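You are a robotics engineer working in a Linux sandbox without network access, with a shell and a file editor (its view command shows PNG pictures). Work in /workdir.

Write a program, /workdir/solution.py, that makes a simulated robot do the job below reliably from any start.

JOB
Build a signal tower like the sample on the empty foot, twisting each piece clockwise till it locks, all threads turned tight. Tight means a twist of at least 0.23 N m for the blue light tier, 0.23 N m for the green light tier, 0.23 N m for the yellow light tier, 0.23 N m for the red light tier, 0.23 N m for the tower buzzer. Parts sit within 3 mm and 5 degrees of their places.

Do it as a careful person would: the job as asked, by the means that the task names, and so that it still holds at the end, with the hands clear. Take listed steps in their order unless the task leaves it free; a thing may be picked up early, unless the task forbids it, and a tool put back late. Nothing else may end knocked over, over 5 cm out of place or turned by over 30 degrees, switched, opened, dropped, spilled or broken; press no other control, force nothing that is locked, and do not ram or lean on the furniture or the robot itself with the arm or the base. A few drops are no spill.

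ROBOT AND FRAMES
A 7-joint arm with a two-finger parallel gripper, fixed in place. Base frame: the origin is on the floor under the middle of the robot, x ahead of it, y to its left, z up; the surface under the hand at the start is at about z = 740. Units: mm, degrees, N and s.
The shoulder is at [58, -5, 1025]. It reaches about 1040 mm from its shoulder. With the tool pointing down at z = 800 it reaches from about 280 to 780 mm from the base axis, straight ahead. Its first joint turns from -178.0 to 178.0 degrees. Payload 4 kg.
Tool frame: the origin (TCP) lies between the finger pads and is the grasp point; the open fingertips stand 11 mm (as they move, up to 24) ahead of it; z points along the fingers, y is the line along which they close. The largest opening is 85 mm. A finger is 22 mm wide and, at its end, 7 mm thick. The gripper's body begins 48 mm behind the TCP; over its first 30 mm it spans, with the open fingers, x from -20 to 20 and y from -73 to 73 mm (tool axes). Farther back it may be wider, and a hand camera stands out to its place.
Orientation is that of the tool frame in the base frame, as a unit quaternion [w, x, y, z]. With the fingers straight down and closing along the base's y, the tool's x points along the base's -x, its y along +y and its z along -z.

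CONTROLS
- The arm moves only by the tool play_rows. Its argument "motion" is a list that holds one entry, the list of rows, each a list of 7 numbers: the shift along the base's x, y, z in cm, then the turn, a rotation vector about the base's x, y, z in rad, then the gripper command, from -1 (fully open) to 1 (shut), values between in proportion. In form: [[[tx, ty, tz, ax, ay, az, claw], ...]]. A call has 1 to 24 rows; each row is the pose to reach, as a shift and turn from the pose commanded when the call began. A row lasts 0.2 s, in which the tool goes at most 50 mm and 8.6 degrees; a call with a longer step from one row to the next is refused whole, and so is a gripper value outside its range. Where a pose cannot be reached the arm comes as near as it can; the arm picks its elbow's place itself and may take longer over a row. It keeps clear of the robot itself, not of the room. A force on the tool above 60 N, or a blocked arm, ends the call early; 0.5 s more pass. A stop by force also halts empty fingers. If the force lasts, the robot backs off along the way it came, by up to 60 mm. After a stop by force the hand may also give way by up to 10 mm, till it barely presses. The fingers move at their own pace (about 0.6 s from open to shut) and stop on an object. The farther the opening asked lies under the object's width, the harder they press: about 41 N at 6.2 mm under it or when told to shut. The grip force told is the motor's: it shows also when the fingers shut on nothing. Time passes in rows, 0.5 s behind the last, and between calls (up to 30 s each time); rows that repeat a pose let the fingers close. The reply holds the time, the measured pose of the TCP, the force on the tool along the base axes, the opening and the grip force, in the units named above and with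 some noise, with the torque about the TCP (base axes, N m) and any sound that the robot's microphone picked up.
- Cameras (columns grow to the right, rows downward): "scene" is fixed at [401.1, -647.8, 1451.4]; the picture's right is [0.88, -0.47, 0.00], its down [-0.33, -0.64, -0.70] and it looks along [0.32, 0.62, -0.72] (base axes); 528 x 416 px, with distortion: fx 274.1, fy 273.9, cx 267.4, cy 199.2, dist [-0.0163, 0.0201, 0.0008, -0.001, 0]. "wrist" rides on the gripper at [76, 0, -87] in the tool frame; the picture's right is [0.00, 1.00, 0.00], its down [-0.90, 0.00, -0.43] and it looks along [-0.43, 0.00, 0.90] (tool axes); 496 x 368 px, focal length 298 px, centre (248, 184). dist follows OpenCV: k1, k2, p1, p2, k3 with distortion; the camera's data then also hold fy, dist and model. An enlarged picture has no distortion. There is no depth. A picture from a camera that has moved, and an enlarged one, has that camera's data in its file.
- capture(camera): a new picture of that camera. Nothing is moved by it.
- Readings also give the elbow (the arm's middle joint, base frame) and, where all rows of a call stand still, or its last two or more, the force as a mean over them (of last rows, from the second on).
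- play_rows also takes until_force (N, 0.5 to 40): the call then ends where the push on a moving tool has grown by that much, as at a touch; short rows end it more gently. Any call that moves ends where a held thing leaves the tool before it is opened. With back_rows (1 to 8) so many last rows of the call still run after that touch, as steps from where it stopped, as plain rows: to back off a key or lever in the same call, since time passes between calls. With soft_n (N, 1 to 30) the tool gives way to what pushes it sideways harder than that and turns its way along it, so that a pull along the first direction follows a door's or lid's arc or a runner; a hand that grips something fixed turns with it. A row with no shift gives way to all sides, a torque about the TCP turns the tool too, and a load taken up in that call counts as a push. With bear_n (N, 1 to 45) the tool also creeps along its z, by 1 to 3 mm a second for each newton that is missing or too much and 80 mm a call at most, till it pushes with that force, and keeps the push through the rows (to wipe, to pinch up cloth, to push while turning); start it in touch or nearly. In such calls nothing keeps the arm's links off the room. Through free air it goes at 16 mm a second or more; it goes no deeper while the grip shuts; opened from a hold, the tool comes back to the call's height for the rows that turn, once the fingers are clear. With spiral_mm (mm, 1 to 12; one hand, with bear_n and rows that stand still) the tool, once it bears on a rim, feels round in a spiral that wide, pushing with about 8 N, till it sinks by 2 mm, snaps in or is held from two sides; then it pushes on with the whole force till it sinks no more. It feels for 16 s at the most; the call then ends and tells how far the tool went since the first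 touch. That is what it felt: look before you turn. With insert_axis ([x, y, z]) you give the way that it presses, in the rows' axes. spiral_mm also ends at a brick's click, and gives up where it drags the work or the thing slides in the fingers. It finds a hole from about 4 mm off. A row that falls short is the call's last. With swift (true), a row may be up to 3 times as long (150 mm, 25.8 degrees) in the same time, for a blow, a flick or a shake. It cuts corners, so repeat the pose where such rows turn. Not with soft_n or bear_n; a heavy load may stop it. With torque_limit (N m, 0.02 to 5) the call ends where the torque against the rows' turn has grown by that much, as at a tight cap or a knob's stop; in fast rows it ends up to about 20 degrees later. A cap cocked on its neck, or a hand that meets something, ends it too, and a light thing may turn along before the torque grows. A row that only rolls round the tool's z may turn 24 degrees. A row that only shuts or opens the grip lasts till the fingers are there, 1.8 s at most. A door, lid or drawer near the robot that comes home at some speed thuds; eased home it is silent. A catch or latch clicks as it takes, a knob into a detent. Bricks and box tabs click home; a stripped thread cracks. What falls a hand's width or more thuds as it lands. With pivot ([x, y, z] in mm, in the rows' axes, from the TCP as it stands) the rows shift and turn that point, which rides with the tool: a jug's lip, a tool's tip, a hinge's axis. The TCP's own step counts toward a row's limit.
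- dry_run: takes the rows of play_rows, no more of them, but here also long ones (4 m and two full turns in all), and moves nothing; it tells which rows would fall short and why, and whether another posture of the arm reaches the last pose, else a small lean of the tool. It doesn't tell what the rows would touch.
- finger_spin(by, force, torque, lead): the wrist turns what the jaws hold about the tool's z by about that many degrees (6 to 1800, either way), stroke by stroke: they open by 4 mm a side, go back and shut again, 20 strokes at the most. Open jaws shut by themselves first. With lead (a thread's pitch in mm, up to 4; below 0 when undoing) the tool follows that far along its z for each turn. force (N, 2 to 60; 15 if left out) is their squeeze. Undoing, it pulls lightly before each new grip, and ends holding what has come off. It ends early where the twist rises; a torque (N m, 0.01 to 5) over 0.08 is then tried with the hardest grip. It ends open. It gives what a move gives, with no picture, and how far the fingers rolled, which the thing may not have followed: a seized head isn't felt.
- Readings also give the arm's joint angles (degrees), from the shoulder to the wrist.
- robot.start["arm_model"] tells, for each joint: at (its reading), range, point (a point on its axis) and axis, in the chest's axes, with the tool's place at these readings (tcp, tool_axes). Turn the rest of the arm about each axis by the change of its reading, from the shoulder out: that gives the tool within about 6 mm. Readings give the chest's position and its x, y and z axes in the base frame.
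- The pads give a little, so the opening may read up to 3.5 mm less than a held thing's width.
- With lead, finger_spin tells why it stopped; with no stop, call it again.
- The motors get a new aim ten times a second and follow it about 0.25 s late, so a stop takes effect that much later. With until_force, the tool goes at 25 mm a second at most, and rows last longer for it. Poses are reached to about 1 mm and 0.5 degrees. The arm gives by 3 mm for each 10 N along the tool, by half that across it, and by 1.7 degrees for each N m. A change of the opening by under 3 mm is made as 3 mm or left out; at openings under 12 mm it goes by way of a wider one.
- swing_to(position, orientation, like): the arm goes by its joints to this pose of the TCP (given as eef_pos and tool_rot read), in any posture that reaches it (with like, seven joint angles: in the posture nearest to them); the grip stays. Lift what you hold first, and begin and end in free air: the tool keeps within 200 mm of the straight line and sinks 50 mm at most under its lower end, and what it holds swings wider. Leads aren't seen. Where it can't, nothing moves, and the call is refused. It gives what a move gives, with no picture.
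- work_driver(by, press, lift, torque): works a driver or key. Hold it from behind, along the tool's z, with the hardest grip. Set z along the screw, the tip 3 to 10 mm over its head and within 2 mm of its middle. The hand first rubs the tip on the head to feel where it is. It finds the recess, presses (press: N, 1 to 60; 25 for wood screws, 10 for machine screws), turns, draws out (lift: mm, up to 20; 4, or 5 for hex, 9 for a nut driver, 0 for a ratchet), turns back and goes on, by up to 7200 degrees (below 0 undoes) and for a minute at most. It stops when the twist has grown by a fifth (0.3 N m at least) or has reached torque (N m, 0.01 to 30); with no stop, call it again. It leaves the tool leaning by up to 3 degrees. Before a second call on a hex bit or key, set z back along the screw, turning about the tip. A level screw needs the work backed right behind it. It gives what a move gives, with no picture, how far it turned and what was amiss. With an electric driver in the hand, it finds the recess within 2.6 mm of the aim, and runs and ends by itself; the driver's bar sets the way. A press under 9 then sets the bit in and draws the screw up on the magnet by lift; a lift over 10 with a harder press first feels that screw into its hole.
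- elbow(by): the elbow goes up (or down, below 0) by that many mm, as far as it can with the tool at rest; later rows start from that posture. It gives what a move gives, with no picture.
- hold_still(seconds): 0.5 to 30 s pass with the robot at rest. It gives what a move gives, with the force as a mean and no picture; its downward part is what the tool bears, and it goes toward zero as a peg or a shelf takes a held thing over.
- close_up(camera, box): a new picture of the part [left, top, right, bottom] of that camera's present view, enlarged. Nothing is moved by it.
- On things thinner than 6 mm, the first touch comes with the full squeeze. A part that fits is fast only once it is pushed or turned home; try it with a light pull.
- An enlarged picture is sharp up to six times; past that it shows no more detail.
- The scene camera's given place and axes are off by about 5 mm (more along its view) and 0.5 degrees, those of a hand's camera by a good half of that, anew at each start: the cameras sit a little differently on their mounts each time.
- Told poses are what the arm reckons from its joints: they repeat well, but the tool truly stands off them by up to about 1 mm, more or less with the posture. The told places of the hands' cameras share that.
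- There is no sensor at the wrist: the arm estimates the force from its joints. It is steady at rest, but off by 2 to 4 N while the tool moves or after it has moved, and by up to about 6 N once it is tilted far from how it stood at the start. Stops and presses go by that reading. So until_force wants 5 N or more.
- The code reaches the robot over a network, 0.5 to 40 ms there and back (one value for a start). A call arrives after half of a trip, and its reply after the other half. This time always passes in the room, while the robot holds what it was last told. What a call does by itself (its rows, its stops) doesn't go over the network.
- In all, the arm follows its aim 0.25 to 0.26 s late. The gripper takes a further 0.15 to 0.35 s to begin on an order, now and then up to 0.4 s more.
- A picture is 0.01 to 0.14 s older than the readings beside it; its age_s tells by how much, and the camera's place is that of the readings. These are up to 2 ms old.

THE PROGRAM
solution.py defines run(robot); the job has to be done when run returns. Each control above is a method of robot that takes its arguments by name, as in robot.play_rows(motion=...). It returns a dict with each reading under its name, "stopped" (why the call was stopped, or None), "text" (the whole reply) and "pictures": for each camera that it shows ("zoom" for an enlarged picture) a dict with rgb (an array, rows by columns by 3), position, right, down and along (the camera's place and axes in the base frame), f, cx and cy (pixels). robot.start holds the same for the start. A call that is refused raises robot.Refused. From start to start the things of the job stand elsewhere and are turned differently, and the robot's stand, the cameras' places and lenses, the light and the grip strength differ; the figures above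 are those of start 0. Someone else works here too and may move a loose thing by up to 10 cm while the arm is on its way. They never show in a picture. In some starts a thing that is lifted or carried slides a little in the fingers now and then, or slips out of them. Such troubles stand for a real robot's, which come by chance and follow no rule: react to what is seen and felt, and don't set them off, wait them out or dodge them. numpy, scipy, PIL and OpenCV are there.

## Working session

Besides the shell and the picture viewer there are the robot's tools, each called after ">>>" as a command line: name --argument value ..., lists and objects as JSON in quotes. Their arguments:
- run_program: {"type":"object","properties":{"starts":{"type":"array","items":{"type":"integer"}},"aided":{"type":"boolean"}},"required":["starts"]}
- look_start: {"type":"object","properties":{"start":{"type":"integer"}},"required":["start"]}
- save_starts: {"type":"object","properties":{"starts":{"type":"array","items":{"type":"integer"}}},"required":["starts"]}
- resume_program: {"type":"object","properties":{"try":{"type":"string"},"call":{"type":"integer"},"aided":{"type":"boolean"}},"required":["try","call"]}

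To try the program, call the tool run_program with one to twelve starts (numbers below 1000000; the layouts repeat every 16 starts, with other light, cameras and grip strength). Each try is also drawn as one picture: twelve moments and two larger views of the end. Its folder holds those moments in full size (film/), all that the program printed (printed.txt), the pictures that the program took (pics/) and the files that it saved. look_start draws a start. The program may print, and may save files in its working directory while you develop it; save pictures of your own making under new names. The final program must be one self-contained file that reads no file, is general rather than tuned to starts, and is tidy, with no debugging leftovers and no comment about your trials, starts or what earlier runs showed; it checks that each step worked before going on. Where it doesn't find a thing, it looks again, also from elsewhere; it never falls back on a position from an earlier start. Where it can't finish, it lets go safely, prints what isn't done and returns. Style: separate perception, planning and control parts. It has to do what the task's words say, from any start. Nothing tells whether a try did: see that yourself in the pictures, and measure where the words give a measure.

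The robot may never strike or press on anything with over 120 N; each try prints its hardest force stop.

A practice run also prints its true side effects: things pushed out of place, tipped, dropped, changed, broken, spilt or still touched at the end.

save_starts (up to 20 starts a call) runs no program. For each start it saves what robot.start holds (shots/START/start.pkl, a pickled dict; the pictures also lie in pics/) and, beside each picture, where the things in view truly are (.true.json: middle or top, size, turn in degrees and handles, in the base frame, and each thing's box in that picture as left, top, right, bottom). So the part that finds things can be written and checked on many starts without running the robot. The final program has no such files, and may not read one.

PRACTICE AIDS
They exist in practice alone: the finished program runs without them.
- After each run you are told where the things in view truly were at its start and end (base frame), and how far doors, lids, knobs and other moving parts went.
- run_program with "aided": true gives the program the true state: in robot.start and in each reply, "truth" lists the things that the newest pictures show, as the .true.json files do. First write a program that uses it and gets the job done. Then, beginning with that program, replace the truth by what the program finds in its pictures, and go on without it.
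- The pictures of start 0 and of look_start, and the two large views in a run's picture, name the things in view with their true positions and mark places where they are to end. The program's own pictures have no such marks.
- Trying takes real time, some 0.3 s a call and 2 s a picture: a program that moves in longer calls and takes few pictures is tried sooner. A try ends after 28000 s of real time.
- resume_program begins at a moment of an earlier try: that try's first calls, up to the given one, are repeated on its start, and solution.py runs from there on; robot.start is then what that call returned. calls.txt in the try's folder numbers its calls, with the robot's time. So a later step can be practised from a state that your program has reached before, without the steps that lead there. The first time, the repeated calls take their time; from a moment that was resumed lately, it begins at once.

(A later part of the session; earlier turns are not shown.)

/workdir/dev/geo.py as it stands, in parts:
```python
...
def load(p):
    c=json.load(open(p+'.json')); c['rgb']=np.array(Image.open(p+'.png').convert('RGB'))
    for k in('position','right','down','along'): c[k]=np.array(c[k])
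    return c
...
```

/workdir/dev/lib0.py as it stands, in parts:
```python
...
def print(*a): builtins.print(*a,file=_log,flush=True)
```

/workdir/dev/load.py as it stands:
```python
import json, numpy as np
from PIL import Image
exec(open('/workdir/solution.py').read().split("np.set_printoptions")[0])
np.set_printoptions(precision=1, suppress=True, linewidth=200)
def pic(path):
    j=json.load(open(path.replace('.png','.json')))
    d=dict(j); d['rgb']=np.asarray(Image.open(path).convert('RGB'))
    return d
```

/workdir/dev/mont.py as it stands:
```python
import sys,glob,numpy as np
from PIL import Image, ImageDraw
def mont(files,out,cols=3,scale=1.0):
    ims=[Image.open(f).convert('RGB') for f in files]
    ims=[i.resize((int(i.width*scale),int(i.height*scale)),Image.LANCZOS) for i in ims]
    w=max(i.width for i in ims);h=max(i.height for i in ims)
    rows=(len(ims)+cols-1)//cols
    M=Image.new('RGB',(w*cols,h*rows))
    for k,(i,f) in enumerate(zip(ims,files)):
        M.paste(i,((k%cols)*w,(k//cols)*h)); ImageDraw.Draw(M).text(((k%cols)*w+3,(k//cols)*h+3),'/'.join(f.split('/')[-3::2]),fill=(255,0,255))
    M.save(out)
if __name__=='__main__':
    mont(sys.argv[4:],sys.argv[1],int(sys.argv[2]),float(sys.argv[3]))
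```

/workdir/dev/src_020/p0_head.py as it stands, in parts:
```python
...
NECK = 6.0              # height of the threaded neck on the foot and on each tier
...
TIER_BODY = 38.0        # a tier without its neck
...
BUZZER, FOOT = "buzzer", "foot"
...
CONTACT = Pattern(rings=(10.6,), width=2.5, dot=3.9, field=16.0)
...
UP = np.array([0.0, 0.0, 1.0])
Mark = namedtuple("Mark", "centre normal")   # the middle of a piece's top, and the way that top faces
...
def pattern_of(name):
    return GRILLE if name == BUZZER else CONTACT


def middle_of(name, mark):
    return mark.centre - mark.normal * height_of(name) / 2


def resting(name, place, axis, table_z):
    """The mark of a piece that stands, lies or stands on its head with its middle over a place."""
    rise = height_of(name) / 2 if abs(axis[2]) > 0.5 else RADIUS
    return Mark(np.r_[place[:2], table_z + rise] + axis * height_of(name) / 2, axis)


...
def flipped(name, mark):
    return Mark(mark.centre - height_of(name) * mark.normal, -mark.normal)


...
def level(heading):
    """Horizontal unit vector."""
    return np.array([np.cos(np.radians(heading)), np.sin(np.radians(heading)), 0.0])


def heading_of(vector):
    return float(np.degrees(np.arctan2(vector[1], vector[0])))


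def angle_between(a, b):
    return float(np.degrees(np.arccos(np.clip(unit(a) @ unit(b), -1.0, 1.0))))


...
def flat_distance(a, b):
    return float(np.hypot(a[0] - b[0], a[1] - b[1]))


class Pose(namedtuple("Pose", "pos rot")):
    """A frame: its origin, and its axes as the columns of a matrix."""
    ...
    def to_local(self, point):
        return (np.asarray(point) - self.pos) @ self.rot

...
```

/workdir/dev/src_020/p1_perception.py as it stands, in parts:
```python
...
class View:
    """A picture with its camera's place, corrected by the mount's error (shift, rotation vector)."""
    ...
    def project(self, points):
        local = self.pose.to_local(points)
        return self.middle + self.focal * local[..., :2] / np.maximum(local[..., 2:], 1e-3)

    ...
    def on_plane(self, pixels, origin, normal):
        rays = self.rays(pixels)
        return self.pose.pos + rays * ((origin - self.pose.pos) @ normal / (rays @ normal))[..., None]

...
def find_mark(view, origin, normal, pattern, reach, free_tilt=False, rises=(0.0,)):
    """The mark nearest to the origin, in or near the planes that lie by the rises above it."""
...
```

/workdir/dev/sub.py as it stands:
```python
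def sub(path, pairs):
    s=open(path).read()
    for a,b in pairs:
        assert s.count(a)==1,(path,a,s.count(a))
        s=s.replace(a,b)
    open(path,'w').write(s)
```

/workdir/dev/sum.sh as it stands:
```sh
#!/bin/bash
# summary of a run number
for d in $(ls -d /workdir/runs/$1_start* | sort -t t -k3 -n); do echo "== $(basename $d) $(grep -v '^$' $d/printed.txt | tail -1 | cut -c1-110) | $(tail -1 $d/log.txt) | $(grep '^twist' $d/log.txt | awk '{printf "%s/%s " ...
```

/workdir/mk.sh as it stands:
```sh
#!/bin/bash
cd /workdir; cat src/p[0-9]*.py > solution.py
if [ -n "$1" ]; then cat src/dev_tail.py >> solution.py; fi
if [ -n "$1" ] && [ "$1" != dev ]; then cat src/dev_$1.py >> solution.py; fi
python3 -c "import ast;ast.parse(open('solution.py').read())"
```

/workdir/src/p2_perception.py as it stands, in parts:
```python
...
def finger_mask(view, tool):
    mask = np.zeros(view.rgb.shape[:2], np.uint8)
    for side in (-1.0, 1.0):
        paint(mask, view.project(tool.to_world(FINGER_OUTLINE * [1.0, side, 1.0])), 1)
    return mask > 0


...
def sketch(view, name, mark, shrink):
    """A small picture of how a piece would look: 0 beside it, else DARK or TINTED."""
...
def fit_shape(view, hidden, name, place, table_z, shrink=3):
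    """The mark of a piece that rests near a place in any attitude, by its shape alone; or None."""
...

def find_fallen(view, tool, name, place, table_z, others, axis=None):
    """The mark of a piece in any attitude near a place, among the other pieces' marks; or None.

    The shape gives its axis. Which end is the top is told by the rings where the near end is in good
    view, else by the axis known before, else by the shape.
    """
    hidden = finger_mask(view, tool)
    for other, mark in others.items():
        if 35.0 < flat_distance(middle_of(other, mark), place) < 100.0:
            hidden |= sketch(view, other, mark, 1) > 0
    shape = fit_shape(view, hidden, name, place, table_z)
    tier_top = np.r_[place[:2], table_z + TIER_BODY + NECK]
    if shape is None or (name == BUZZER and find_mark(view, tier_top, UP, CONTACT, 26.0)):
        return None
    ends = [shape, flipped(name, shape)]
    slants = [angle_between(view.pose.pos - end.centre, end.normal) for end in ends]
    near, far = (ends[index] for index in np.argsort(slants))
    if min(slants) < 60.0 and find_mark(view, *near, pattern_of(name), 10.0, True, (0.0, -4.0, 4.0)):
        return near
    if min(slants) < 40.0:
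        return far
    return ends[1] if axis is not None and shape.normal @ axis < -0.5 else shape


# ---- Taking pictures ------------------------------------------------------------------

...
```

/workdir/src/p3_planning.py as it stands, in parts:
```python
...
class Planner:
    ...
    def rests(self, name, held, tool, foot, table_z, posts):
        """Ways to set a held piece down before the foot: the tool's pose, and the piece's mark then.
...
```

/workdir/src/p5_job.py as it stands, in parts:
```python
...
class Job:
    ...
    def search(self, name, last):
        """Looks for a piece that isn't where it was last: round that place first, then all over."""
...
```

```bash
cd /workdir && dev/sum.sh 021 150 | cut -c1-200 | uniq | awk '!(/not there None|can.t be gripped/ && c[$0]++>3)' | head -230
```

```text
== 021_start19 The tower is built and tight: blue, green, yellow, red, buzzer | grip force 23.5 calls 419 | 106.75/0.75 92.5/0.59 91.0/0.71 91.0/0.67 104.5/0.66 
DROP blue
      truth 46 blu (695, -60, 837, 67, 56)
      truth 47 blu (548, 1, 765, -142, 91)
TROUBLE blue dropped for practice
      truth 64 blu (550, -2, 765, -143, 91)
put down blue [505.2 101.7 765. ] [ 0.9 -0.4  0. ] 45 0
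      truth 65 blu (489, 111, 824, -120, 91)
      truth 66 blu (489, 111, 765, -120, 91)
put down blue [485.5 111.4 784. ] [0. 0. 1.] -121 60
DROP green
   !! 145 play_rows [508.4, -32.4, 838.8] 49.5 None ['out of reach, approached as far as the arm can: row 8 (row 8: joint 4 at its end (1 is at the sh
      truth 145 gre (514, -32, 834, 137, 43)
      truth 146 gre (399, -14, 765, 67, 90)
TROUBLE green dropped for practice
   !! 149 play_rows [506.3, -32.6, 841.8] 74.0 None ['out of reach, approached as far as the arm can: row 1 (row 1: joint 4 at its end (1 is at the sh
TROUBLE green the arm fell short
TROUBLE green it found no way there; nothing moved
put down green [499.7 -10.1 784. ] [0. 0. 1.] 121 60
      truth 161 gre (472, -12, 822, 174, 28)
DROP yellow
      truth 212 yel (589, 209, 835, -154, 51)
      truth 213 yel (450, 239, 765, -103, 90)
TROUBLE yellow dropped for practice
put down yellow [438.2 224.6 784. ] [0. 0. 1.] -121 60
DROP red
      truth 277 red (776, -86, 833, 77, 29)
      truth 278 red (760, -85, 765, 104, 90)
TROUBLE red dropped for practice
put down red [525.6 -92.5 765. ] [-0.8 -0.6  0. ] 55 18
      truth 291 red (542, -80, 825, 125, 90)
      truth 292 red (543, -80, 765, 125, 90)
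      truth 293 red (544, -82, 765, 125, 90)
put down red [494.  -71.4 784. ] [0. 0. 1.] 122 60
      truth 302 red (519, -80, 823, -152, 49)
DROP buzzer
   !! 356 play_rows [798.0, 78.7, 877.1] 50.0 stopped in row 8: the arm was blocked (hand on something outside); the commanded pose is now the measure
      truth 356 buz (808, 81, 867, 60, 44)
TROUBLE buzzer stopped in row 8: the arm was blocked (hand on something outside); the commanded pose is now the measured one
      truth 358 buz (810, 82, 968, 60, 44)
      truth 359 buz (809, 83, 1068, 60, 44)
      truth 360 buz (501, 48, 1086, 51, 14)
put down buzzer [499.7 -10.3 769. ] [0. 0. 1.] 0 6
== 021_start20 The tower is built and tight: blue, green, yellow, red, buzzer | grip force 37.6 calls 372 | 91.75/0.81 91.75/0.82 91.75/0.78 91.75/0.73 91.75/0.73 
DROP blue
      truth 41 blu (791, 34, 835, 147, 48)
      truth 42 blu (711, 34, 766, 18, 163)
TROUBLE blue dropped for practice
put down blue [532.6 131.7 765.4] [-0.2  1.   0. ] 119 60
      truth 63 blu (649, 65, 833, 108, 123)
      truth 64 blu (547, 105, 840, 165, 79)
      truth 65 blu (538, 107, 835, 170, 76)
      truth 66 blu (538, 107, 771, 170, 76)
      truth 67 blu (533, 102, 765, -168, 90)
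put down blue [537.6 110.3 784.4] [0. 0. 1.] 119 60
   !! 125 play_rows [693.7, -182.5, 839.5] 38.1 stopped in row 5: the held thing left the tool; the commanded pose is now the measured one ['stopped i
TROUBLE green stopped in row 5: the held thing left the tool; the commanded pose is now the measured one
DROP yellow
      truth 182 yel (601, -150, 832, -73, 48)
TROUBLE yellow the arm fell short
put down yellow [ 570.7 -175.6  784.4] [0. 0. 1.] 0 0
TROUBLE yellow the arm fell short
put down yellow [ 570.7 -175.6  784.4] [0. 0. 1.] 0 0
DROP red
      truth 235 red (882, 160, 833, 52, 34)
      truth 236 red (941, 191, 765, -69, 90)
TROUBLE red dropped for practice
put down red [597.8 140.4 765.4] [0.5 0.9 0. ] 65 42
      truth 256 red (587, 123, 826, -24, 89)
      truth 257 red (588, 123, 765, -33, 90)
      truth 258 red (577, 130, 765, -34, 91)
replan [588.  148.  765.4] [0.5 0.8 0. ]
put down red [586.2 121.7 784.4] [0. 0. 1.] -117 60
      truth 268 red (584, 128, 821, -66, 36)
DROP buzzer
      truth 318 buz (674, 295, 826, 50, 57)
TROUBLE buzzer dropped for practice
== 021_start22 Stopped (buzzer: it can't be gripped). Not done: buzzer. | grip force 44.2 calls 521 | 91.0/1.38 91.75/0.77 91.75/1.01 91.0/0.54 
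   !! 45 play_rows [830.9, -220.7, 839.2] 37.3 stopped in row 5: the held thing left the tool; the commanded pose is now the measured one ['stopped in
      truth 45 blu (736, -312, 770, -35, 110)
TROUBLE blue stopped in row 5: the held thing left the tool; the commanded pose is now the measured one
      truth 46 blu (719, -328, 765, -47, 90)
put down blue [ 580.4 -194.9  765.4] [0.9 0.4 0. ] 56 24
      truth 58 blu (559, -204, 825, -66, 91)
      truth 59 blu (560, -203, 765, -66, 91)
put down blue [ 560.1 -203.4  784.4] [0. 0. 1.] 117 60
DROP green
      truth 117 gre (687, 143, 835, -5, 46)
      truth 118 gre (681, 152, 765, 29, 90)
TROUBLE green dropped for practice
put down green [542.8  83.8 784.4] [0. 0. 1.] 119 60
DROP yellow
      truth 181 yel (725, -141, 835, 117, 55)
      truth 182 yel (586, -190, 765, 110, 90)
TROUBLE yellow dropped for practice
put down yellow [ 560.2 -203.3  784.4] [0. 0. 1.] 117 59
DROP red
      truth 256 red (612, 185, 834, 5, 51)
      truth 257 red (545, 161, 762, -142, 180)
TROUBLE red dropped for practice
put down red [519.6 171.4 765.4] [-0.3  1.   0. ] 119 60
      truth 274 red (531, 153, 826, -39, 107)
      truth 275 red (525, 150, 826, 18, 90)
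      truth 276 red (525, 150, 765, 19, 90)
      truth 277 red (533, 152, 765, 18, 90)
put down red [526.4 150.5 784.4] [0. 0. 1.] 119 60
DROP buzzer
      truth 334 buz (501, 251, 831, -38, 56)
      truth 335 buz (433, 211, 754, -92, 180)
TROUBLE buzzer dropped for practice
   !! 338 play_rows [489.2, 244.6, 840.7] 74.0 None ['out of reach, approached as far as the arm can: row 1 (row 1: joint 4 at its end (1 is at the sh
TROUBLE buzzer the arm fell short
      truth 354 buz (432, 213, 755, -93, 180)
put down buzzer [462.2 179.  765.4] [ 0.4 -0.9  0. ] -123 60
      truth 355 buz (457, 195, 828, -145, 110)
      truth 356 buz (458, 191, 830, -154, 90)
      truth 357 buz (456, 192, 765, -154, 90)
      truth 358 buz (454, 191, 765, -154, 90)
replan [444.1 176.1 765.4] [-0.5 -0.9  0. ]
replan [442.9 201.8 765.4] [-0.5  0.8  0. ]
replan [434.  194.9 765.4] [-1. -0.  0.]
replan [448.4 206.1 765.4] [-0.3  0.9  0. ]
replan [462.4 209.3 765.4] [0.6 0.8 0. ]
replan [463.5 182.9 765.4] [ 0.6 -0.8  0. ]
replan [446.6 174.7 765.4] [-0.4 -0.9  0. ]
replan [459.3 177.5 765.4] [ 0.6 -0.8 -0. ]
replan [445.6 175.7 765.4] [-0.4 -0.9  0. ]
replan [459.4 177.4 765.4] [ 0.5 -0.8 -0. ]
TROUBLE buzzer it can't be gripped
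replan [445.8 175.2 765.4] [-0.4 -0.9  0. ]
replan [459.6 177.8 765.4] [ 0.6 -0.8 -0. ]
replan [445.7 175.2 765.4] [-0.4 -0.9  0. ]
replan [459.3 177.5 765.4] [ 0.6 -0.8 -0. ]
replan [445.5 175.2 765.4] [-0.4 -0.9  0. ]
replan [459.2 177.3 765.4] [ 0.6 -0.8 -0. ]
replan [469.4 191.4 765.4] [ 1.   0.1 -0. ]
replan [454.4 210.3 765.4] [-0.1  1.   0. ]
replan [466.  205.7 765.4] [0.8 0.6 0. ]
replan [464.3 182.3 765.4] [ 0.5 -0.9  0. ]
TROUBLE buzzer it can't be gripped
replan [446.3 175.  765.4] [-0.4 -0.9  0. ]
replan [458.9 177.3 765.4] [ 0.5 -0.8 -0. ]
replan [445.5 175.1 765.4] [-0.4 -0.9  0. ]
replan [442.6 200.8 765.4] [-0.6  0.8  0. ]
replan [434.1 193.6 765.4] [-1.  -0.1  0. ]
replan [446.3 205.  765.4] [-0.4  0.9  0. ]
replan [433.6 198.  765.4] [-1.   0.1  0. ]
replan [451.6 179.4 765.4] [ 0.2 -1.   0. ]
replan [440.7 178.5 765.4] [-0.7 -0.7  0. ]
replan [459.1 177.9 765.4] [ 0.5 -0.9  0. ]
TROUBLE buzzer it can't be gripped
replan [444.6 176.3 765.4] [-0.5 -0.9  0. ]
replan [442.6 200.9 765.4] [-0.6  0.8  0. ]
replan [433.  194.9 765.4] [-1. -0.  0.]
replan [447.4 205.6 765.4] [-0.4  0.9  0. ]
replan [433.8 198.9 765.4] [-1.   0.2  0. ]
replan [452.1 179.5 765.4] [ 0.2 -1.   0. ]
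replan [463.3 200.4 765.4] [0.7 0.7 0. ]
replan [464.1 182.6 765.4] [ 0.5 -0.9  0. ]
replan [445.8 175.7 765.4] [-0.4 -0.9  0. ]
replan [442.8 201.2 765.4] [-0.6  0.8  0. ]
TROUBLE buzzer it can't be gripped
replan [433.9 193.7 765.4] [-1.  -0.1  0. ]
replan [447.9 205.5 765.4] [-0.4  0.9  0. ]
replan [433.6 199.5 765.4] [-1.   0.2  0. ]
replan [452.  179.6 765.4] [ 0.2 -1.   0. ]
replan [440.8 178.5 765.4] [-0.7 -0.7  0. ]
replan [458.5 177.9 765.4] [ 0.4 -0.9  0. ]
replan [444.3 176.1 765.4] [-0.6 -0.8  0. ]
replan [441.5 200.8 765.4] [-0.6  0.8  0. ]
replan [433.2 194.  765.4] [-1.  -0.1  0. ]
replan [446.3 205.  765.4] [-0.4  0.9  0. ]
replan [433.3 199.2 765.4] [-1.   0.2  0. ]
replan [450.5 179.6 765.4] [ 0.2 -1.   0. ]
replan [442.6 180.5 765.4] [-0.7 -0.7 -0. ]
replan [460.1 178.8 765.4] [ 0.5 -0.9  0. ]
replan [445.2 175.9 765.4] [-0.4 -0.9  0. ]
replan [442.5 201.1 765.4] [-0.6  0.8  0. ]
replan [433.3 194.5 765.4] [-1. -0.  0.]
replan [447.4 205.6 765.4] [-0.4  0.9  0. ]
replan [434.2 198.3 765.4] [-1.   0.2  0. ]
replan [451.1 179.  765.4] [ 0.2 -1.   0. ]
replan [463.6 199.7 765.4] [0.7 0.7 0. ]
replan [464.2 182.1 765.4] [ 0.5 -0.9  0. ]
replan [470.9 191.4 765.4] [1.  0.1 0. ]
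replan [455.2 209.6 765.4] [-0.1  1.   0. ]
replan [463.9 204.4 765.4] [ 0.8  0.6 -0. ]
replan [464.4 182.7 765.4] [ 0.5 -0.9  0. ]
replan [445.8 175.4 765.4] [-0.4 -0.9  0. ]
replan [458.8 176.9 765.4] [ 0.5 -0.8 -0. ]
replan [445.4 175.3 765.4] [-0.4 -0.9  0. ]
replan [459.2 177.6 765.4] [ 0.5 -0.8 -0. ]
== 021_start23 Stopped (buzzer: it can't be gripped). Not done: buzzer. | grip force 22.4 calls 526 | 91.75/0.83 91.75/0.68 91.75/0.51 93.25/0.54 
DROP blue
      truth 46 blu (77, -484, 834, -55, 48)
      truth 47 blu (100, -413, 762, 42, 180)
TROUBLE blue dropped for practice
   !! 50 play_rows [76.7, -463.0, 854.2] 74.8 None ['out of reach, approached as far as the arm can: row 1 (row 1: joint 4 at its end (1 is at the sho
TROUBLE blue the arm fell short
put down blue [  64.5 -440.8  765.7] [ 1. -0.  0.] 122 60
      truth 63 blu (52, -437, 828, 85, 104)
      truth 64 blu (43, -439, 827, 88, 90)
      truth 65 blu (43, -439, 765, 88, 90)
      truth 66 blu (43, -442, 765, 88, 90)
put down blue [  42.5 -439.9  784.7] [0. 0. 1.] -122 60
      truth 74 blu (48, -440, 823, -33, 42)
DROP green
      truth 124 gre (325, -687, 834, 30, 44)
      truth 125 gre (315, -669, 765, 22, 90)
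TROUBLE green dropped for practice
put down green [ 258.2 -539.7  765.7] [-0.9  0.4  0. ] 47 6
      truth 148 gre (277, -548, 824, 66, 90)
      truth 149 gre (277, -548, 765, 67, 90)
      truth 150 gre (282, -537, 765, 66, 91)
replan [ 259.2 -527.2  765.7] [-0.9  0.4  0. ]
put down green [ 278.4 -548.3  784.7] [0. 0. 1.] -115 60
DROP yellow
      truth 211 yel (-2, -583, 852, 1, 47)
TROUBLE yellow the arm fell short
put down yellow [ -27.3 -482.4  784.7] [0. 0. 1.] 1 6
TROUBLE yellow the arm fell short
put down yellow [ -27.3 -482.4  784.7] [0. 0. 1.] 1 6
DROP red
      truth 266 red (128, -763, 846, 158, 44)
TROUBLE red the arm fell short
      truth 268 red (130, -782, 946, 158, 44)
      truth 269 red (128, -763, 1046, 158, 44)
put down red [  42.5 -439.9  784.7] [0. 0. 1.] 0 11
DROP buzzer
      truth 322 buz (450, -602, 831, 81, 56)
```

```bash
cd /workdir && for s in 22 23 25; do echo == $s; sed -n '/DROP buzzer/,$p' runs/021_start$s/log.txt | cut -c1-150 | head -36; done
```

```text
== 22
DROP buzzer
      truth 334 buz (501, 251, 831, -38, 56)
      truth 335 buz (433, 211, 754, -92, 180)
TROUBLE buzzer dropped for practice
   !! 338 play_rows [489.2, 244.6, 840.7] 74.0 None ['out of reach, approached as far as the arm can: row 1 (row 1: joint 4 at its end (1 is at the sh
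TROUBLE buzzer the arm fell short
unwind [ -8.1  64.  -54.8 144.9 -20.7 -77.3  49.1]
lump [145.3 417.1 765.4] None None
lump [433.3 213.1 765.4] buzzer (array([430.6, 210.5, 740.4]), array([-0., -0., -1.]))
lump [219.3 367.1 765.4] None None
lump [249.3 291.1 765.4] None None
grip buzzer [430.6 210.5 769.4] [-0. -0. -1.] 0 -30 50.0
      truth 354 buz (432, 213, 755, -93, 180)
put down buzzer [462.2 179.  765.4] [ 0.4 -0.9  0. ] -123 60
      truth 355 buz (457, 195, 828, -145, 110)
      truth 356 buz (458, 191, 830, -154, 90)
      truth 357 buz (456, 192, 765, -154, 90)
      truth 358 buz (454, 191, 765, -154, 90)
grip buzzer [460.5 182.6 769.4] [ 0.4 -0.9  0. ] -70 -30 50.0
replan [444.1 176.1 765.4] [-0.5 -0.9  0. ]
grip buzzer [446.2 179.6 769.4] [-0.5 -0.9  0. ] -129 -30 50.0
replan [442.9 201.8 765.4] [-0.5  0.8  0. ]
grip buzzer [445.  198.4 769.4] [-0.5  0.8  0. ] 75 -30 50.0
replan [434.  194.9 765.4] [-1. -0.  0.]
grip buzzer [438.  194.9 769.4] [-1. -0.  0.] -26 0 50.0
replan [448.4 206.1 765.4] [-0.3  0.9  0. ]
grip buzzer [449.8 202.3 769.4] [-0.3  0.9  0. ] 65 -30 50.0
replan [462.4 209.3 765.4] [0.6 0.8 0. ]
grip buzzer [459.9 206.2 769.4] [0.6 0.8 0. ] 18 -30 50.0
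replan [463.5 182.9 765.4] [ 0.6 -0.8  0. ]
grip buzzer [461.3 186.2 769.4] [ 0.6 -0.8  0. ] -63 -30 50.0
replan [446.6 174.7 765.4] [-0.4 -0.9  0. ]
grip buzzer [448.2 178.4 769.4] [-0.4 -0.9  0. ] -119 -30 50.0
replan [459.3 177.5 765.4] [ 0.6 -0.8 -0. ]
grip buzzer [457.1 180.8 769.4] [ 0.6 -0.8 -0. ] -63 -30 50.0
replan [445.6 175.7 765.4] [-0.4 -0.9  0. ]
== 23
DROP buzzer
      truth 322 buz (450, -602, 831, 81, 56)
      truth 323 buz (408, -535, 754, -34, 180)
TROUBLE buzzer dropped for practice
unwind [-55.7  44.4   2.7 113.1   3.4 -33.6  -4.1]
lump [ 131.5 -571.7  765.7] None None
lump [ 407.7 -535.3  765.7] buzzer (array([ 408.3, -536.6,  740.7]), array([-0., -0., -1.]))
lump [ 157.7 -913.3  765.7] None None
lump [ 201.7 -909.3  765.7] None None
lump [ 261.7 -911.3  765.7] None None
lump [ 295.7 -911.3  765.7] None None
grip buzzer [ 408.3 -536.6  769.7] [-0. -0. -1.] -63 -30 50.0
put down buzzer [ 339.9 -519.8  765.7] [-0.9 -0.5  0. ] -116 60
      truth 347 buz (351, -512, 829, -60, 90)
      truth 348 buz (352, -513, 765, -61, 90)
      truth 349 buz (358, -523, 765, -60, 91)
grip buzzer [ 343.4 -517.8  769.7] [-0.9 -0.5  0. ] -74 -30 49.0
replan [ 343.4 -513.   765.7] [-0.8  0.6  0. ]
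grip buzzer [ 346.7 -515.2  769.7] [-0.8  0.6  0. ] -144 -30 50.0
replan [ 366.2 -507.4  765.7] [0.7 0.7 0. ]
grip buzzer [ 363.4 -510.2  769.7] [0.7 0.7 0. ] 89 -30 50.0
replan [ 358.6 -505.6  765.7] [-0.2  1.  -0. ]
grip buzzer [ 359.4 -509.6  769.7] [-0.2  1.  -0. ] -19 0 50.0
replan [ 372.6 -516.2  765.7] [0.9 0.4 0. ]
grip buzzer [ 369.  -518.   769.7] [0.9 0.4 0. ] 71 -30 50.0
replan [ 377.5 -530.1  765.7] [ 0.8 -0.5  0. ]
grip buzzer [ 374.1 -528.   769.7] [ 0.8 -0.5  0. ] 27 0 50.0
replan [ 347.1 -530.3  765.7] [-0.8 -0.6  0. ]
grip buzzer [ 350.3 -528.   769.7] [-0.8 -0.6  0. ] -69 -30 50.0
replan [ 342.  -515.7  765.7] [-0.9  0.4  0. ]
grip buzzer [ 345.8 -517.2  769.7] [-0.9  0.4  0. ] -129 -30 50.0
replan [ 368.6 -511.2  765.7] [0.8 0.6 0. ]
grip buzzer [ 365.5 -513.7  769.7] [0.8 0.6 0. ] 83 -30 50.0
replan [ 359.5 -502.9  765.7] [-0.1  1.   0. ]
grip buzzer [ 359.9 -506.9  769.7] [-0.1  1.   0. ] 148 -30 50.0
replan [ 344.8 -522.8  765.7] [-0.9 -0.4  0. ]
== 25
DROP buzzer
      truth 346 buz (618, 410, 831, -5, 54)
      truth 347 buz (608, 400, 765, -50, 90)
TROUBLE buzzer dropped for practice
unwind [ 31.9  42.3  -6.  115.7  -4.4 -31.7   6.7]
lump [174.4 349.8 765.7] None None
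lump [961.4 138.7 765.7] None None
lump [605.4 400.7 765.7] buzzer (array([620.1, 409.7, 765.7]), array([0.8, 0.6, 0. ]))
lump [957.4 240.7 765.7] None None
grip buzzer [616.9 407.3 769.7] [0.8 0.6 0. ] 1 0 50.0
replan [618.3 412.6 765.7] [ 0.6  0.8 -0. ]
grip buzzer [615.8 409.5 769.7] [ 0.6  0.8 -0. ] 15 0 50.0
replan [621.7 408.  765.7] [ 0.9  0.5 -0. ]
grip buzzer [618.2 406.1 769.7] [ 0.9  0.5 -0. ] -8 0 50.0
replan [617.6 413.3 765.7] [ 0.6  0.8 -0. ]
grip buzzer [615.3 410.  769.7] [ 0.6  0.8 -0. ] 18 0 50.0
replan [622.  408.1 765.7] [ 0.9  0.5 -0. ]
grip buzzer [618.4 406.3 769.7] [ 0.9  0.5 -0. ] -9 0 50.0
replan [618.8 412.1 765.7] [ 0.7  0.8 -0. ]
grip buzzer [616.1 409.1 769.7] [ 0.7  0.8 -0. ] 13 0 50.0
replan [621.5 408.2 765.7] [ 0.9  0.5 -0. ]
grip buzzer [618.  406.4 769.7] [ 0.9  0.5 -0. ] -8 0 50.0
replan [618.4 412.1 765.7] [ 0.6  0.8 -0. ]
grip buzzer [615.9 409.  769.7] [ 0.6  0.8 -0. ] 14 0 50.0
replan [622.2 407.8 765.7] [ 0.9  0.4 -0. ]
grip buzzer [618.6 406.1 769.7] [ 0.9  0.4 -0. ] -10 0 50.0
replan [618.6 412.2 765.7] [ 0.6  0.8 -0. ]
grip buzzer [616.  409.1 769.7] [ 0.6  0.8 -0. ] 13 0 50.0
replan [620.8 408.9 765.7] [ 0.9  0.5 -0. ]
TROUBLE buzzer it can't be gripped
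grip buzzer [617.4 406.8 769.7] [ 0.9  0.5 -0. ] -5 0 50.0
replan [619.7 411.7 765.7] [ 0.7  0.8 -0. ]
grip buzzer [617.  408.7 769.7] [ 0.7  0.8 -0. ] 12 0 50.0
replan [622.3 408.1 765.7] [ 0.9  0.4 -0. ]
grip buzzer [618.7 406.3 769.7] [ 0.9  0.4 -0. ] -10 0 50.0
replan [618.  412.6 765.7] [ 0.6  0.8 -0. ]
```

```bash
cd /workdir && ls runs/021_start25/pics/*.png | tail -130 | head -12; ls runs/021_start22/pics/*.png | tail -106 | head -8;  grep -c . runs/021_start25/calls.txt; python3 dev/mont.py /tmp/m.png 4 0.55 $(ls runs/021_start25/pics/*zoom.png | tail -102 | head -4) $(ls runs/021_start22/pics/*zoom.png | tail -8) $(ls runs/021_start23/pics/*zoom.png | tail -8)
```

```text
runs/021_start25/pics/253_wrist.png
runs/021_start25/pics/254_zoom.png
runs/021_start25/pics/255_zoom.png
runs/021_start25/pics/256_zoom.png
runs/021_start25/pics/257_zoom.png
runs/021_start25/pics/259_zoom.png
runs/021_start25/pics/261_zoom.png
runs/021_start25/pics/265_zoom.png
runs/021_start25/pics/267_zoom.png
runs/021_start25/pics/269_zoom.png
runs/021_start25/pics/271_zoom.png
runs/021_start25/pics/286_zoom.png
runs/021_start22/pics/248_zoom.png
runs/021_start22/pics/251_zoom.png
runs/021_start22/pics/253_zoom.png
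runs/021_start22/pics/255_zoom.png
runs/021_start22/pics/257_zoom.png
runs/021_start22/pics/259_zoom.png
runs/021_start22/pics/275_zoom.png
runs/021_start22/pics/284_zoom.png
542
```

View /tmp/m.png

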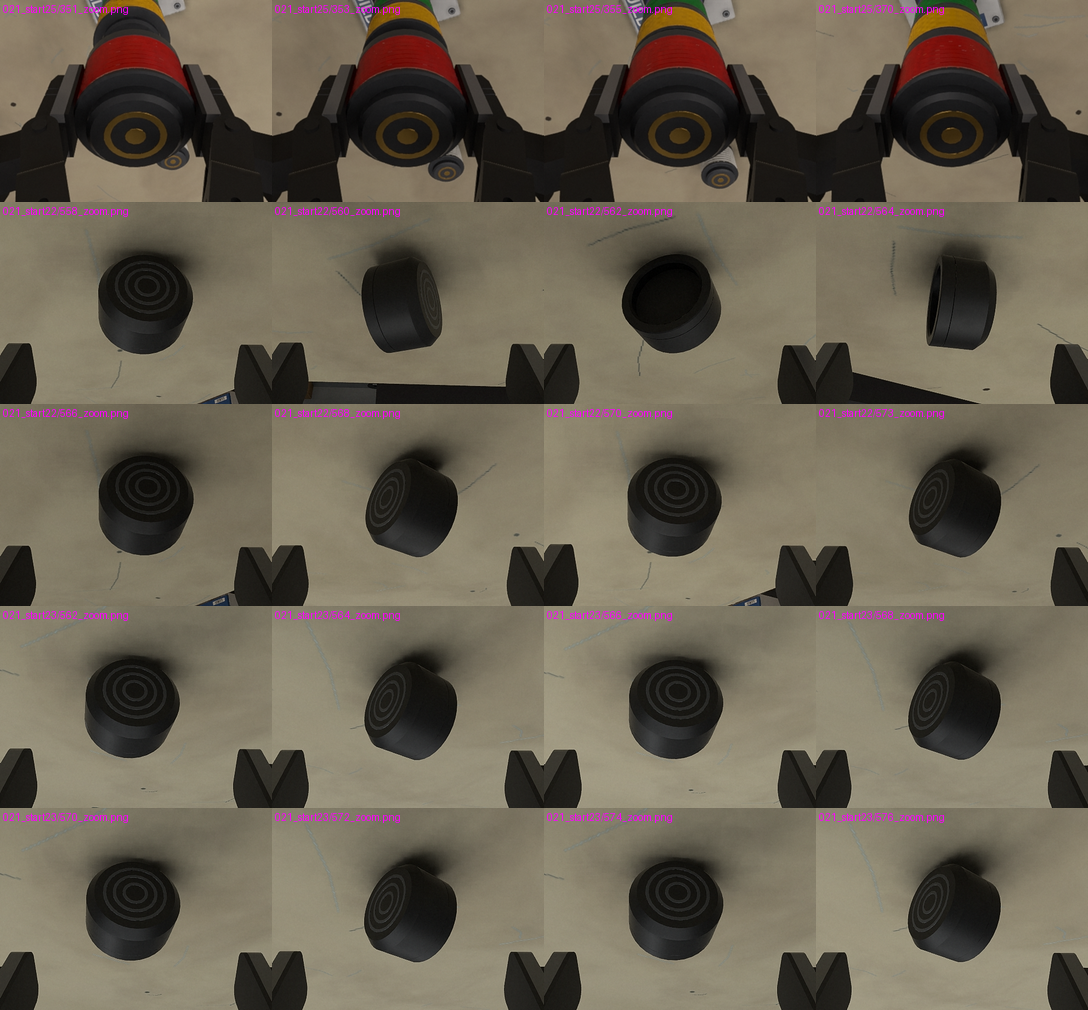

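```bash
cd /workdir && awk '$1>=176 && $1<=190' runs/021_start20/joints.txt | cut -c1-150; sed -n '/DROP yellow/,+8p' runs/021_start20/log.txt | cut -c1-200; echo; awk '$1>=143 && $1<=163' runs/021_start19/joints.txt | cut -c1-150; sed -n '/DROP green/,+14p' runs/021_start19/log.txt | cut -c1-200; sed -n 149,156p runs/021_start19/calls.txt
```

```text
176 play_rows 611.3 -127.6 812.7 -0.001 -0.51 0.86 0.001 -13.5 48.0 -0.5 78.0 0.4 54.2 -105.8 363.0 -77.9 1306.8
178 play_rows 610.5 -128.3 768.7 -0.002 -0.512 0.859 -0.001 -13.1 51.6 0.1 79.9 0.3 48.6 -105.5 380.0 -80.0 1286.0
179 play_rows 610.5 -128.5 768.9 -0.001 -0.512 0.859 -0.002 -13.1 51.6 0.1 79.9 0.2 48.6 -105.4 380.0 -80.0 1286.0
181 play_rows 610.3 -128.7 839.0 -0.001 -0.512 0.859 -0.002 -13.7 45.7 -1.0 77.1 1.1 57.2 -106.0 350.9 -76.1 1318.9
182 play_rows 611.2 -130.8 851.2 -0.351 -0.47 0.78 -0.217 13.9 66.1 20.0 52.3 23.2 89.2 -125.0 436.1 87.2 1193.1
183 play_rows 611.4 -130.8 851.2 -0.35 -0.471 0.78 -0.218 14.0 66.1 20.0 52.4 23.2 89.1 -125.0 436.1 87.2 1193.1
184 play_rows 571.4 -173.3 817.1 0.012 0.986 -0.166 0.027 -35.3 46.9 -29.5 87.6 29.6 50.0 -23.6 304.9 -181.1 1314.0
185 play_rows 571.4 -173.2 817.4 0.012 0.986 -0.166 0.027 -35.3 46.9 -29.5 87.6 29.6 50.0 -23.6 305.0 -181.1 1315.0
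186 play_rows 572.6 -175.7 830.7 0.003 0.986 -0.165 0.002 -35.8 47.8 -30.6 82.8 27.3 56.6 -20.7 306.9 -186.0 1310.0
187 play_rows 572.4 -176.0 787.6 0.003 0.986 -0.165 0.001 -34.6 51.2 -28.2 84.5 28.7 51.3 -21.8 324.9 -189.8 1290.9
188 play_rows 572.5 -176.0 787.7 0.003 0.986 -0.165 0.002 -34.6 51.2 -28.3 84.5 28.7 51.3 -21.8 324.9 -189.8 1290.9
189 play_rows 572.1 -175.3 828.2 0.001 0.986 -0.164 0.005 -35.5 47.6 -29.7 83.4 26.4 55.5 -20.0 307.0 -183.9 1311.0
190 play_rows 570.4 -176.3 838.6 -0.001 0.986 -0.165 -0.002 -35.9 47.0 -30.1 82.2 25.6 57.8 -19.0 303.9 -184.0 1314.1
DROP yellow
      truth 182 yel (601, -150, 832, -73, 48)
TROUBLE yellow the arm fell short
put down yellow [ 570.7 -175.6  784.4] [0. 0. 1.] 0 0
      truth 184 yel (573, -174, 788, 14, 4)
TROUBLE yellow the arm fell short
put down yellow [ 570.7 -175.6  784.4] [0. 0. 1.] 0 0
      truth 186 yel (572, -176, 802, 15, 1)
      truth 187 yel (573, -176, 762, 15, 0)

144 play_rows 508.5 -33.5 839.1 -0.001 0.999 -0.038 0.001 -9.0 33.8 -6.6 102.7 5.1 43.7 -4.5 290.1 -42.2 1374.9
145 play_rows 508.4 -32.4 838.8 0.012 0.929 -0.036 0.368 -19.2 34.8 -19.8 144.9 -13.3 -42.8 16.2 283.1 -84.0 1370.9
146 play_rows 508.5 -32.6 839.1 0.012 0.929 -0.036 0.368 -19.2 34.8 -19.7 144.9 -13.2 -42.6 16.1 282.9 -84.0 1372.0
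147 play_rows 508.5 -32.6 839.1 0.012 0.929 -0.036 0.368 -19.2 34.8 -19.7 144.9 -13.2 -42.6 16.1 282.9 -84.0 1372.0
148 play_rows 508.5 -32.6 839.1 0.012 0.929 -0.036 0.368 -19.2 34.8 -19.7 144.9 -13.2 -42.6 16.1 282.9 -84.0 1372.0
149 play_rows 506.3 -32.6 841.8 0.013 0.929 -0.037 0.369 -29.5 37.7 -34.2 144.9 -23.3 -45.5 28.6 279.0 -130.9 1360.0
150 swing_to 596.1 -38.8 942.4 0.014 0.928 -0.037 0.369 -27.2 22.5 -29.4 123.8 -54.9 -13.6 58.0 198.1 -77.9 1415.1
151 swing_to 505.8 -32.6 1041.2 0.012 0.929 -0.037 0.369 -59.1 -3.4 -50.7 126.7 -22.3 13.1 22.7 38.1 22.0 1444.9
152 play_rows 506.4 -32.7 1040.2 0.002 0.999 -0.038 -0.001 -36.8 27.9 -52.2 82.2 22.3 80.7 -20.2 210.1 -122.0 1399.1
155 play_rows 433.3 -30.1 829.9 -0.057 0.943 -0.208 -0.252 -33.3 53.0 -40.4 88.5 18.6 76.6 -35.8 334.9 -189.2 1281.0
157 play_rows 422.2 -26.1 807.1 -0.057 0.943 -0.208 -0.252 -33.1 54.1 -39.4 91.8 19.4 72.3 -36.4 340.1 -191.0 1275.0
159 play_rows 401.9 -16.3 768.7 -0.057 0.943 -0.208 -0.252 -32.8 56.7 -38.3 97.0 21.5 65.2 -38.3 349.9 -195.0 1259.1
160 play_rows 402.2 -16.3 769.0 -0.058 0.943 -0.211 -0.252 -32.9 56.6 -38.3 97.0 21.3 65.0 -38.5 350.1 -194.9 1260.0
161 play_rows 470.7 -14.4 827.9 -0.146 0.859 0.426 0.245 -69.6 59.9 -70.7 121.8 53.6 28.5 24.2 177.1 -342.0 1240.9
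162 play_rows 500.0 -13.9 825.6 -0.368 0.632 0.591 0.34 -67.9 96.4 -88.2 88.3 37.3 71.5 77.2 206.8 -392.1 983.9
163 play_rows 499.2 -14.2 768.2 -0.37 0.628 0.594 0.34 -67.6 101.6 -84.9 86.0 40.6 71.0 81.8 206.9 -385.9 947.1
DROP green
   !! 145 play_rows [508.4, -32.4, 838.8] 49.5 None ['out of reach, approached as far as the arm can: row 8 (row 8: joint 4 at its end (1 is at the shoulder); short by 1.0 mm and 7.0 degrees)']
      truth 145 gre (514, -32, 834, 137, 43)
      truth 146 gre (399, -14, 765, 67, 90)
TROUBLE green dropped for practice
   !! 149 play_rows [506.3, -32.6, 841.8] 74.0 None ['out of reach, approached as far as the arm can: row 1 (row 1: joint 4 at its end (1 is at the shoulder); short by 36.0 mm and 0.0 degrees)']
TROUBLE green the arm fell short
unwind [-29.5  37.7 -34.2 144.9 -23.3 -45.5  28.6]
TROUBLE green it found no way there; nothing moved
lump [400.6 -16.  765. ] green (array([419.4, -23.8, 765. ]), array([ 0.9, -0.4,  0. ]))
grip green [402.2 -15.8 769. ] [ 0.9 -0.4  0. ] -15 -30 50.0
put down green [499.7 -10.1 784. ] [0. 0. 1.] 121 60
      truth 161 gre (472, -12, 822, 174, 28)
      truth 162 gre (500, -8, 821, -148, 5)
      truth 163 gre (499, -9, 764, -148, 4)
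149 191.8 s play_rows
150 194.1 s swing_to
151 196.7 s swing_to
152 199.3 s play_rows
153 199.3 s capture
154 199.4 s close_up
155 202.3 s play_rows
156 202.3 s close_up
```

```bash
cd /workdir && python3 - <<'E'
exec(open('dev/sub.py').read())
s=open('src/p2_perception.py').read()
i=s.index('def find_fallen'); j=s.index('# ---- Taking pictures')
s=s[:i]+'''def slant(view, mark):
    return angle_between(view.pose.pos - mark.centre, mark.normal)


def find_lying_rings(view, name, shape, table_z):
    """The mark of a piece that lies about where a shape does, if its rings face the camera; else None."""
    middle = middle_of(name, shape)
    for side in sorted(range(-180, 180, 12), key=abs):
        guess = resting(name, middle, level(heading_of(shape.normal) + side), table_z)
        mark = slant(view, guess) < 72.0 and find_mark(view, *guess, pattern_of(name), 12.0, True)
        if mark and abs(mark.normal[2]) < 0.2 and abs(mark.centre[2] - guess.centre[2]) < 12.0:
            return Mark(view.on_plane(view.project(mark.centre), guess.centre, UP), level(heading_of(mark.normal)))
    return None


def find_fallen(view, tool, name, place, table_z, others, axis=None):
    """The mark of a piece in any attitude near a place, among the other pieces' marks; or None.

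    Its rings tell best how it rests. Without them the shape gives its axis, and the top is the end that
    is out of view; or, if both are, the end known before.
    """
    hidden = finger_mask(view, tool)
    for other, mark in others.items():
        if 35.0 < flat_distance(middle_of(other, mark), place) < 100.0:
            hidden |= sketch(view, other, mark, 1) > 0
    shape = fit_shape(view, hidden, name, place, table_z)
    tier_top = np.r_[place[:2], table_z + TIER_BODY + NECK]
    if shape is None or (name == BUZZER and find_mark(view, tier_top, UP, CONTACT, 26.0)):
        return None
    upright = resting(name, middle_of(name, shape), UP, table_z)
    mark = find_lying_rings(view, name, shape, table_z) or find_mark(view, *upright, pattern_of(name), 20.0)
    if mark:
        return mark
    near, far = sorted((shape, flipped(name, shape)), key=lambda end: slant(view, end))
    if slant(view, near) < 55.0:
        return far
    return flipped(name, shape) if axis is not None and shape.normal @ axis < -0.5 else shape


'''+s[j:]
open('src/p2_perception.py','w').write(s)
E
./mk.sh dev; cat > dev/t_fallen2.py <<'E'
exec(open('/workdir/dev/load.py').read())
import glob,re,time,sys,pickle
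from multiprocessing import Pool
s=pickle.load(open('/workdir/shots/0/start.pkl','rb'))
w,x,y,z=s['tool_rot']; t0=Pose(np.array(s['eef_pos']),Rotation.from_quat([x,y,z,w]).as_matrix())
L=View(s['pictures']['wrist']); on=Pose(t0.to_local(L.told.pos),t0.rot.T@L.told.rot)
def job(a):
    f,name,mid,head,mount,tz=a
    v=View(pic(f),mount); rot=v.told.rot@on.rot.T; tool=Pose(v.told.pos-rot@on.pos,rot)
    t=time.time(); m=find_fallen(v,tool,name,np.array(mid)+[3,-3,0],tz,{})
    true=resting(name,np.array(mid,float),level(head),tz)
    if m is None: return f[-26:],'None'
    return f[-26:],'slant %3d  dxy %s  angle %4d  t %.1f'%(slant(v,true),(middle_of(name,m)-mid)[:2].round(1),angle_between(m.normal,true.normal),time.time()-t)
jobs=[]
for run,mid,head,n in (('021_start22',(454,191,765),-64,24),('021_start23',(358,-523,765),-150,24),('021_start25',(608,400,765),40,6)):
    log=open(f'/workdir/runs/{run}/log.txt').read()
    nums=[float(x) for x in re.findall(r'-?\d+\.\d*',re.search(r'^mount.*',log,re.M).group())]
    mount=np.r_[nums[:3],np.radians(nums[3:6])]
    for f in sorted(glob.glob(f'/workdir/runs/{run}/pics/*zoom.png'))[-n-60:-60 if n>6 else None][:n] if n>6 else sorted(glob.glob(f'/workdir/runs/{run}/pics/*zoom.png'))[-n:]:
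        jobs.append((f,'buzzer',mid,head,mount,nums[8]-50))
    for f in sorted(glob.glob(f'/workdir/runs/{run}/pics/*zoom.png'))[-10:]: jobs.append((f,'buzzer',mid,head,mount,nums[8]-50))
with Pool(6) as p:
    for r in p.map(job,jobs): print(*r)
E
nproc; OMP_NUM_THREADS=1 timeout 550 python3 dev/t_fallen2.py | pr -2 -t -w 170
```

```text
2
_start22/pics/340_zoom.png None							     _start23/pics/406_zoom.png slant 150  dxy [6.6 0.4]  angle	 116  t 0.6
_start22/pics/342_zoom.png None							     _start23/pics/408_zoom.png slant 108  dxy [1.3 0.8]  angle	   6  t 0.5
_start22/pics/344_zoom.png None							     _start23/pics/410_zoom.png slant  35  dxy [0.8 0.2]  angle	   0  t 0.5
_start22/pics/359_zoom.png None							     _start23/pics/412_zoom.png slant  62  dxy [0.6 0.3]  angle	   0  t 0.6
_start22/pics/367_zoom.png None							     _start23/pics/415_zoom.png slant 149  dxy [3. 5.]	angle  111  t 0.5
_start22/pics/369_zoom.png None							     _start23/pics/418_zoom.png slant 115  dxy [0.5 4.9]  angle	   8  t 0.6
_start22/pics/371_zoom.png None							     _start23/pics/421_zoom.png slant  36  dxy [0.2 0. ]  angle	   0  t 0.5
_start22/pics/375_zoom.png slant 108  dxy [35.6 54.7]  angle   90  t 0.8	     _start23/pics/424_zoom.png slant 101  dxy [0.6 1.1]  angle	   5  t 0.3
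_start22/pics/389_zoom.png None							     _start23/pics/426_zoom.png slant  35  dxy [0.6 0.2]  angle	   0  t 0.4
_start22/pics/390_zoom.png slant  97  dxy [-24.2  19.5]	 angle	 90  t 0.4	     _start23/pics/428_zoom.png slant  62  dxy [0.6 0.2]  angle	   0  t 0.5
_start22/pics/391_zoom.png None							     _start23/pics/430_zoom.png slant  35  dxy [0.5 0. ]  angle	   0  t 0.4
_start22/pics/392_zoom.png None							     _start23/pics/433_zoom.png slant  61  dxy [0.3 0.2]  angle	   0  t 0.5
_start22/pics/394_zoom.png slant 107  dxy [-24.5  19.3]	 angle	 90  t 0.5	     _start23/pics/435_zoom.png slant  35  dxy [0.6 0.1]  angle	   0  t 0.5
_start22/pics/396_zoom.png slant 109  dxy [-24.8  19.2]	 angle	 90  t 0.6	     _start23/pics/437_zoom.png slant  60  dxy [0.1 0.3]  angle	   0  t 0.6
_start22/pics/406_zoom.png slant  36  dxy [ 0.2 -0. ]  angle	0  t 0.4	     _start23/pics/439_zoom.png slant  35  dxy [0.5 0.2]  angle	   0  t 0.5
_start22/pics/408_zoom.png slant  66  dxy [-2.8 -1.1]  angle  172  t 0.5	     _start23/pics/441_zoom.png slant  62  dxy [0.5 0.4]  angle	   0  t 0.6
_start22/pics/411_zoom.png slant 148  dxy [-5.1	 3.5]  angle  112  t 0.6	     _start23/pics/558_zoom.png slant  35  dxy [0.2 0.1]  angle	   0  t 0.4
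_start22/pics/414_zoom.png slant  87  dxy [0.  1.7]  angle  174	 t 0.4		     _start23/pics/560_zoom.png slant  61  dxy [0.5 0.3]  angle	   0  t 0.5
_start22/pics/416_zoom.png slant 148  dxy [-2.2	 5.3]  angle   65  t 0.5	     _start23/pics/562_zoom.png slant  35  dxy [0.4 0.1]  angle	   0  t 0.3
_start22/pics/418_zoom.png slant 116  dxy [1.8 4.8]  angle    8	 t 0.5		     _start23/pics/564_zoom.png slant  61  dxy [0.3 0.4]  angle	   0  t 0.5
_start22/pics/421_zoom.png slant  37  dxy [ 0.4 -0.2]  angle	0  t 0.5	     _start23/pics/566_zoom.png slant  35  dxy [ 0.6 -0. ]  angle    0	t 0.5
_start22/pics/423_zoom.png slant  61  dxy [-0.4 -0.7]  angle	0  t 0.5	     _start23/pics/568_zoom.png slant  61  dxy [0.2 0.3]  angle	   0  t 0.6
_start22/pics/425_zoom.png slant  36  dxy [ 0.4 -0.2]  angle	0  t 0.4	     _start23/pics/570_zoom.png slant  36  dxy [0.4 0.3]  angle	   0  t 0.5
_start22/pics/427_zoom.png slant  64  dxy [-0.5 -0.7]  angle	0  t 0.6	     _start23/pics/572_zoom.png slant  60  dxy [0.6 0.2]  angle	   0  t 0.6
_start22/pics/554_zoom.png slant  39  dxy [ 0.2 -0.4]  angle	0  t 0.4	     _start23/pics/574_zoom.png slant  35  dxy [0.4 0.1]  angle	   0  t 0.5
_start22/pics/556_zoom.png slant 107  dxy [2.6 3.7]  angle    5	 t 0.5		     _start23/pics/576_zoom.png slant  60  dxy [0.1 0.2]  angle	   0  t 0.5
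_start22/pics/558_zoom.png slant  36  dxy [ 0.4 -0. ]  angle	0  t 0.4	     _start25/pics/580_zoom.png slant  65  dxy [1.3 1.1]  angle	 168  t 0.5
_start22/pics/560_zoom.png slant  74  dxy [3.1 4.3]  angle  161	 t 0.5		     _start25/pics/582_zoom.png slant  66  dxy [0.7 1. ]  angle	 172  t 0.5
_start22/pics/562_zoom.png slant 144  dxy [-1.5	 4.7]  angle   77  t 0.5	     _start25/pics/584_zoom.png slant  66  dxy [0.7 1.4]  angle	 166  t 0.5
_start22/pics/564_zoom.png slant 105  dxy [3.  4.2]  angle    5	 t 0.5		     _start25/pics/586_zoom.png slant  66  dxy [1.1 1.5]  angle	 169  t 0.5
_start22/pics/566_zoom.png slant  37  dxy [ 0.6 -0.2]  angle	0  t 0.5	     _start25/pics/588_zoom.png slant  66  dxy [1.5 1. ]  angle	 166  t 0.5
_start22/pics/568_zoom.png slant  63  dxy [-0.4 -0.8]  angle	0  t 0.6	     _start25/pics/590_zoom.png slant  66  dxy [0.7 1.6]  angle	 167  t 0.5
_start22/pics/570_zoom.png slant  36  dxy [ 0.4 -0.3]  angle	0  t 0.4	     _start25/pics/571_zoom.png slant  65  dxy [1.5 1.2]  angle	 169  t 0.4
_start22/pics/573_zoom.png slant  63  dxy [-0.4 -0.4]  angle	0  t 0.5	     _start25/pics/574_zoom.png slant  66  dxy [0.6 1.6]  angle	 167  t 0.5
_start23/pics/380_zoom.png None							     _start25/pics/576_zoom.png slant  66  dxy [1.1 1.3]  angle	 170  t 0.4
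_start23/pics/381_zoom.png None							     _start25/pics/578_zoom.png slant  66  dxy [1.  1.5]  angle	 168  t 0.5
_start23/pics/384_zoom.png slant  55  dxy [51.4 -9.4]  angle   90  t 0.6	     _start25/pics/580_zoom.png slant  65  dxy [1.3 1.1]  angle	 168  t 0.4
_start23/pics/386_zoom.png slant  56  dxy [51.2 -9.6]  angle   90  t 0.6	     _start25/pics/582_zoom.png slant  66  dxy [0.7 1. ]  angle	 172  t 0.2
_start23/pics/395_zoom.png slant  35  dxy [ 0.4 -0. ]  angle	0  t 0.4	     _start25/pics/584_zoom.png slant  66  dxy [0.7 1.4]  angle	 166  t 0.5
_start23/pics/397_zoom.png slant  72  dxy [-2.	 5.3]  angle  165  t 0.5	     _start25/pics/586_zoom.png slant  66  dxy [1.1 1.5]  angle	 169  t 0.5
_start23/pics/400_zoom.png slant 146  dxy [3. 3.]  angle   76  t 0.6		     _start25/pics/588_zoom.png slant  66  dxy [1.5 1. ]  angle	 166  t 0.2
_start23/pics/404_zoom.png slant  89  dxy [1.5 0.4]  angle  176	 t 0.4		     _start25/pics/590_zoom.png slant  66  dxy [0.7 1.6]  angle	 167  t 0.1
```

```bash
cd /workdir && python3 dev/mont.py /tmp/m.png 3 0.7 runs/021_start25/pics/{582,584}_zoom.png runs/021_start22/pics/{408,411,416}_zoom.png runs/021_start23/pics/397_zoom.png
```

```text
(no output)
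```

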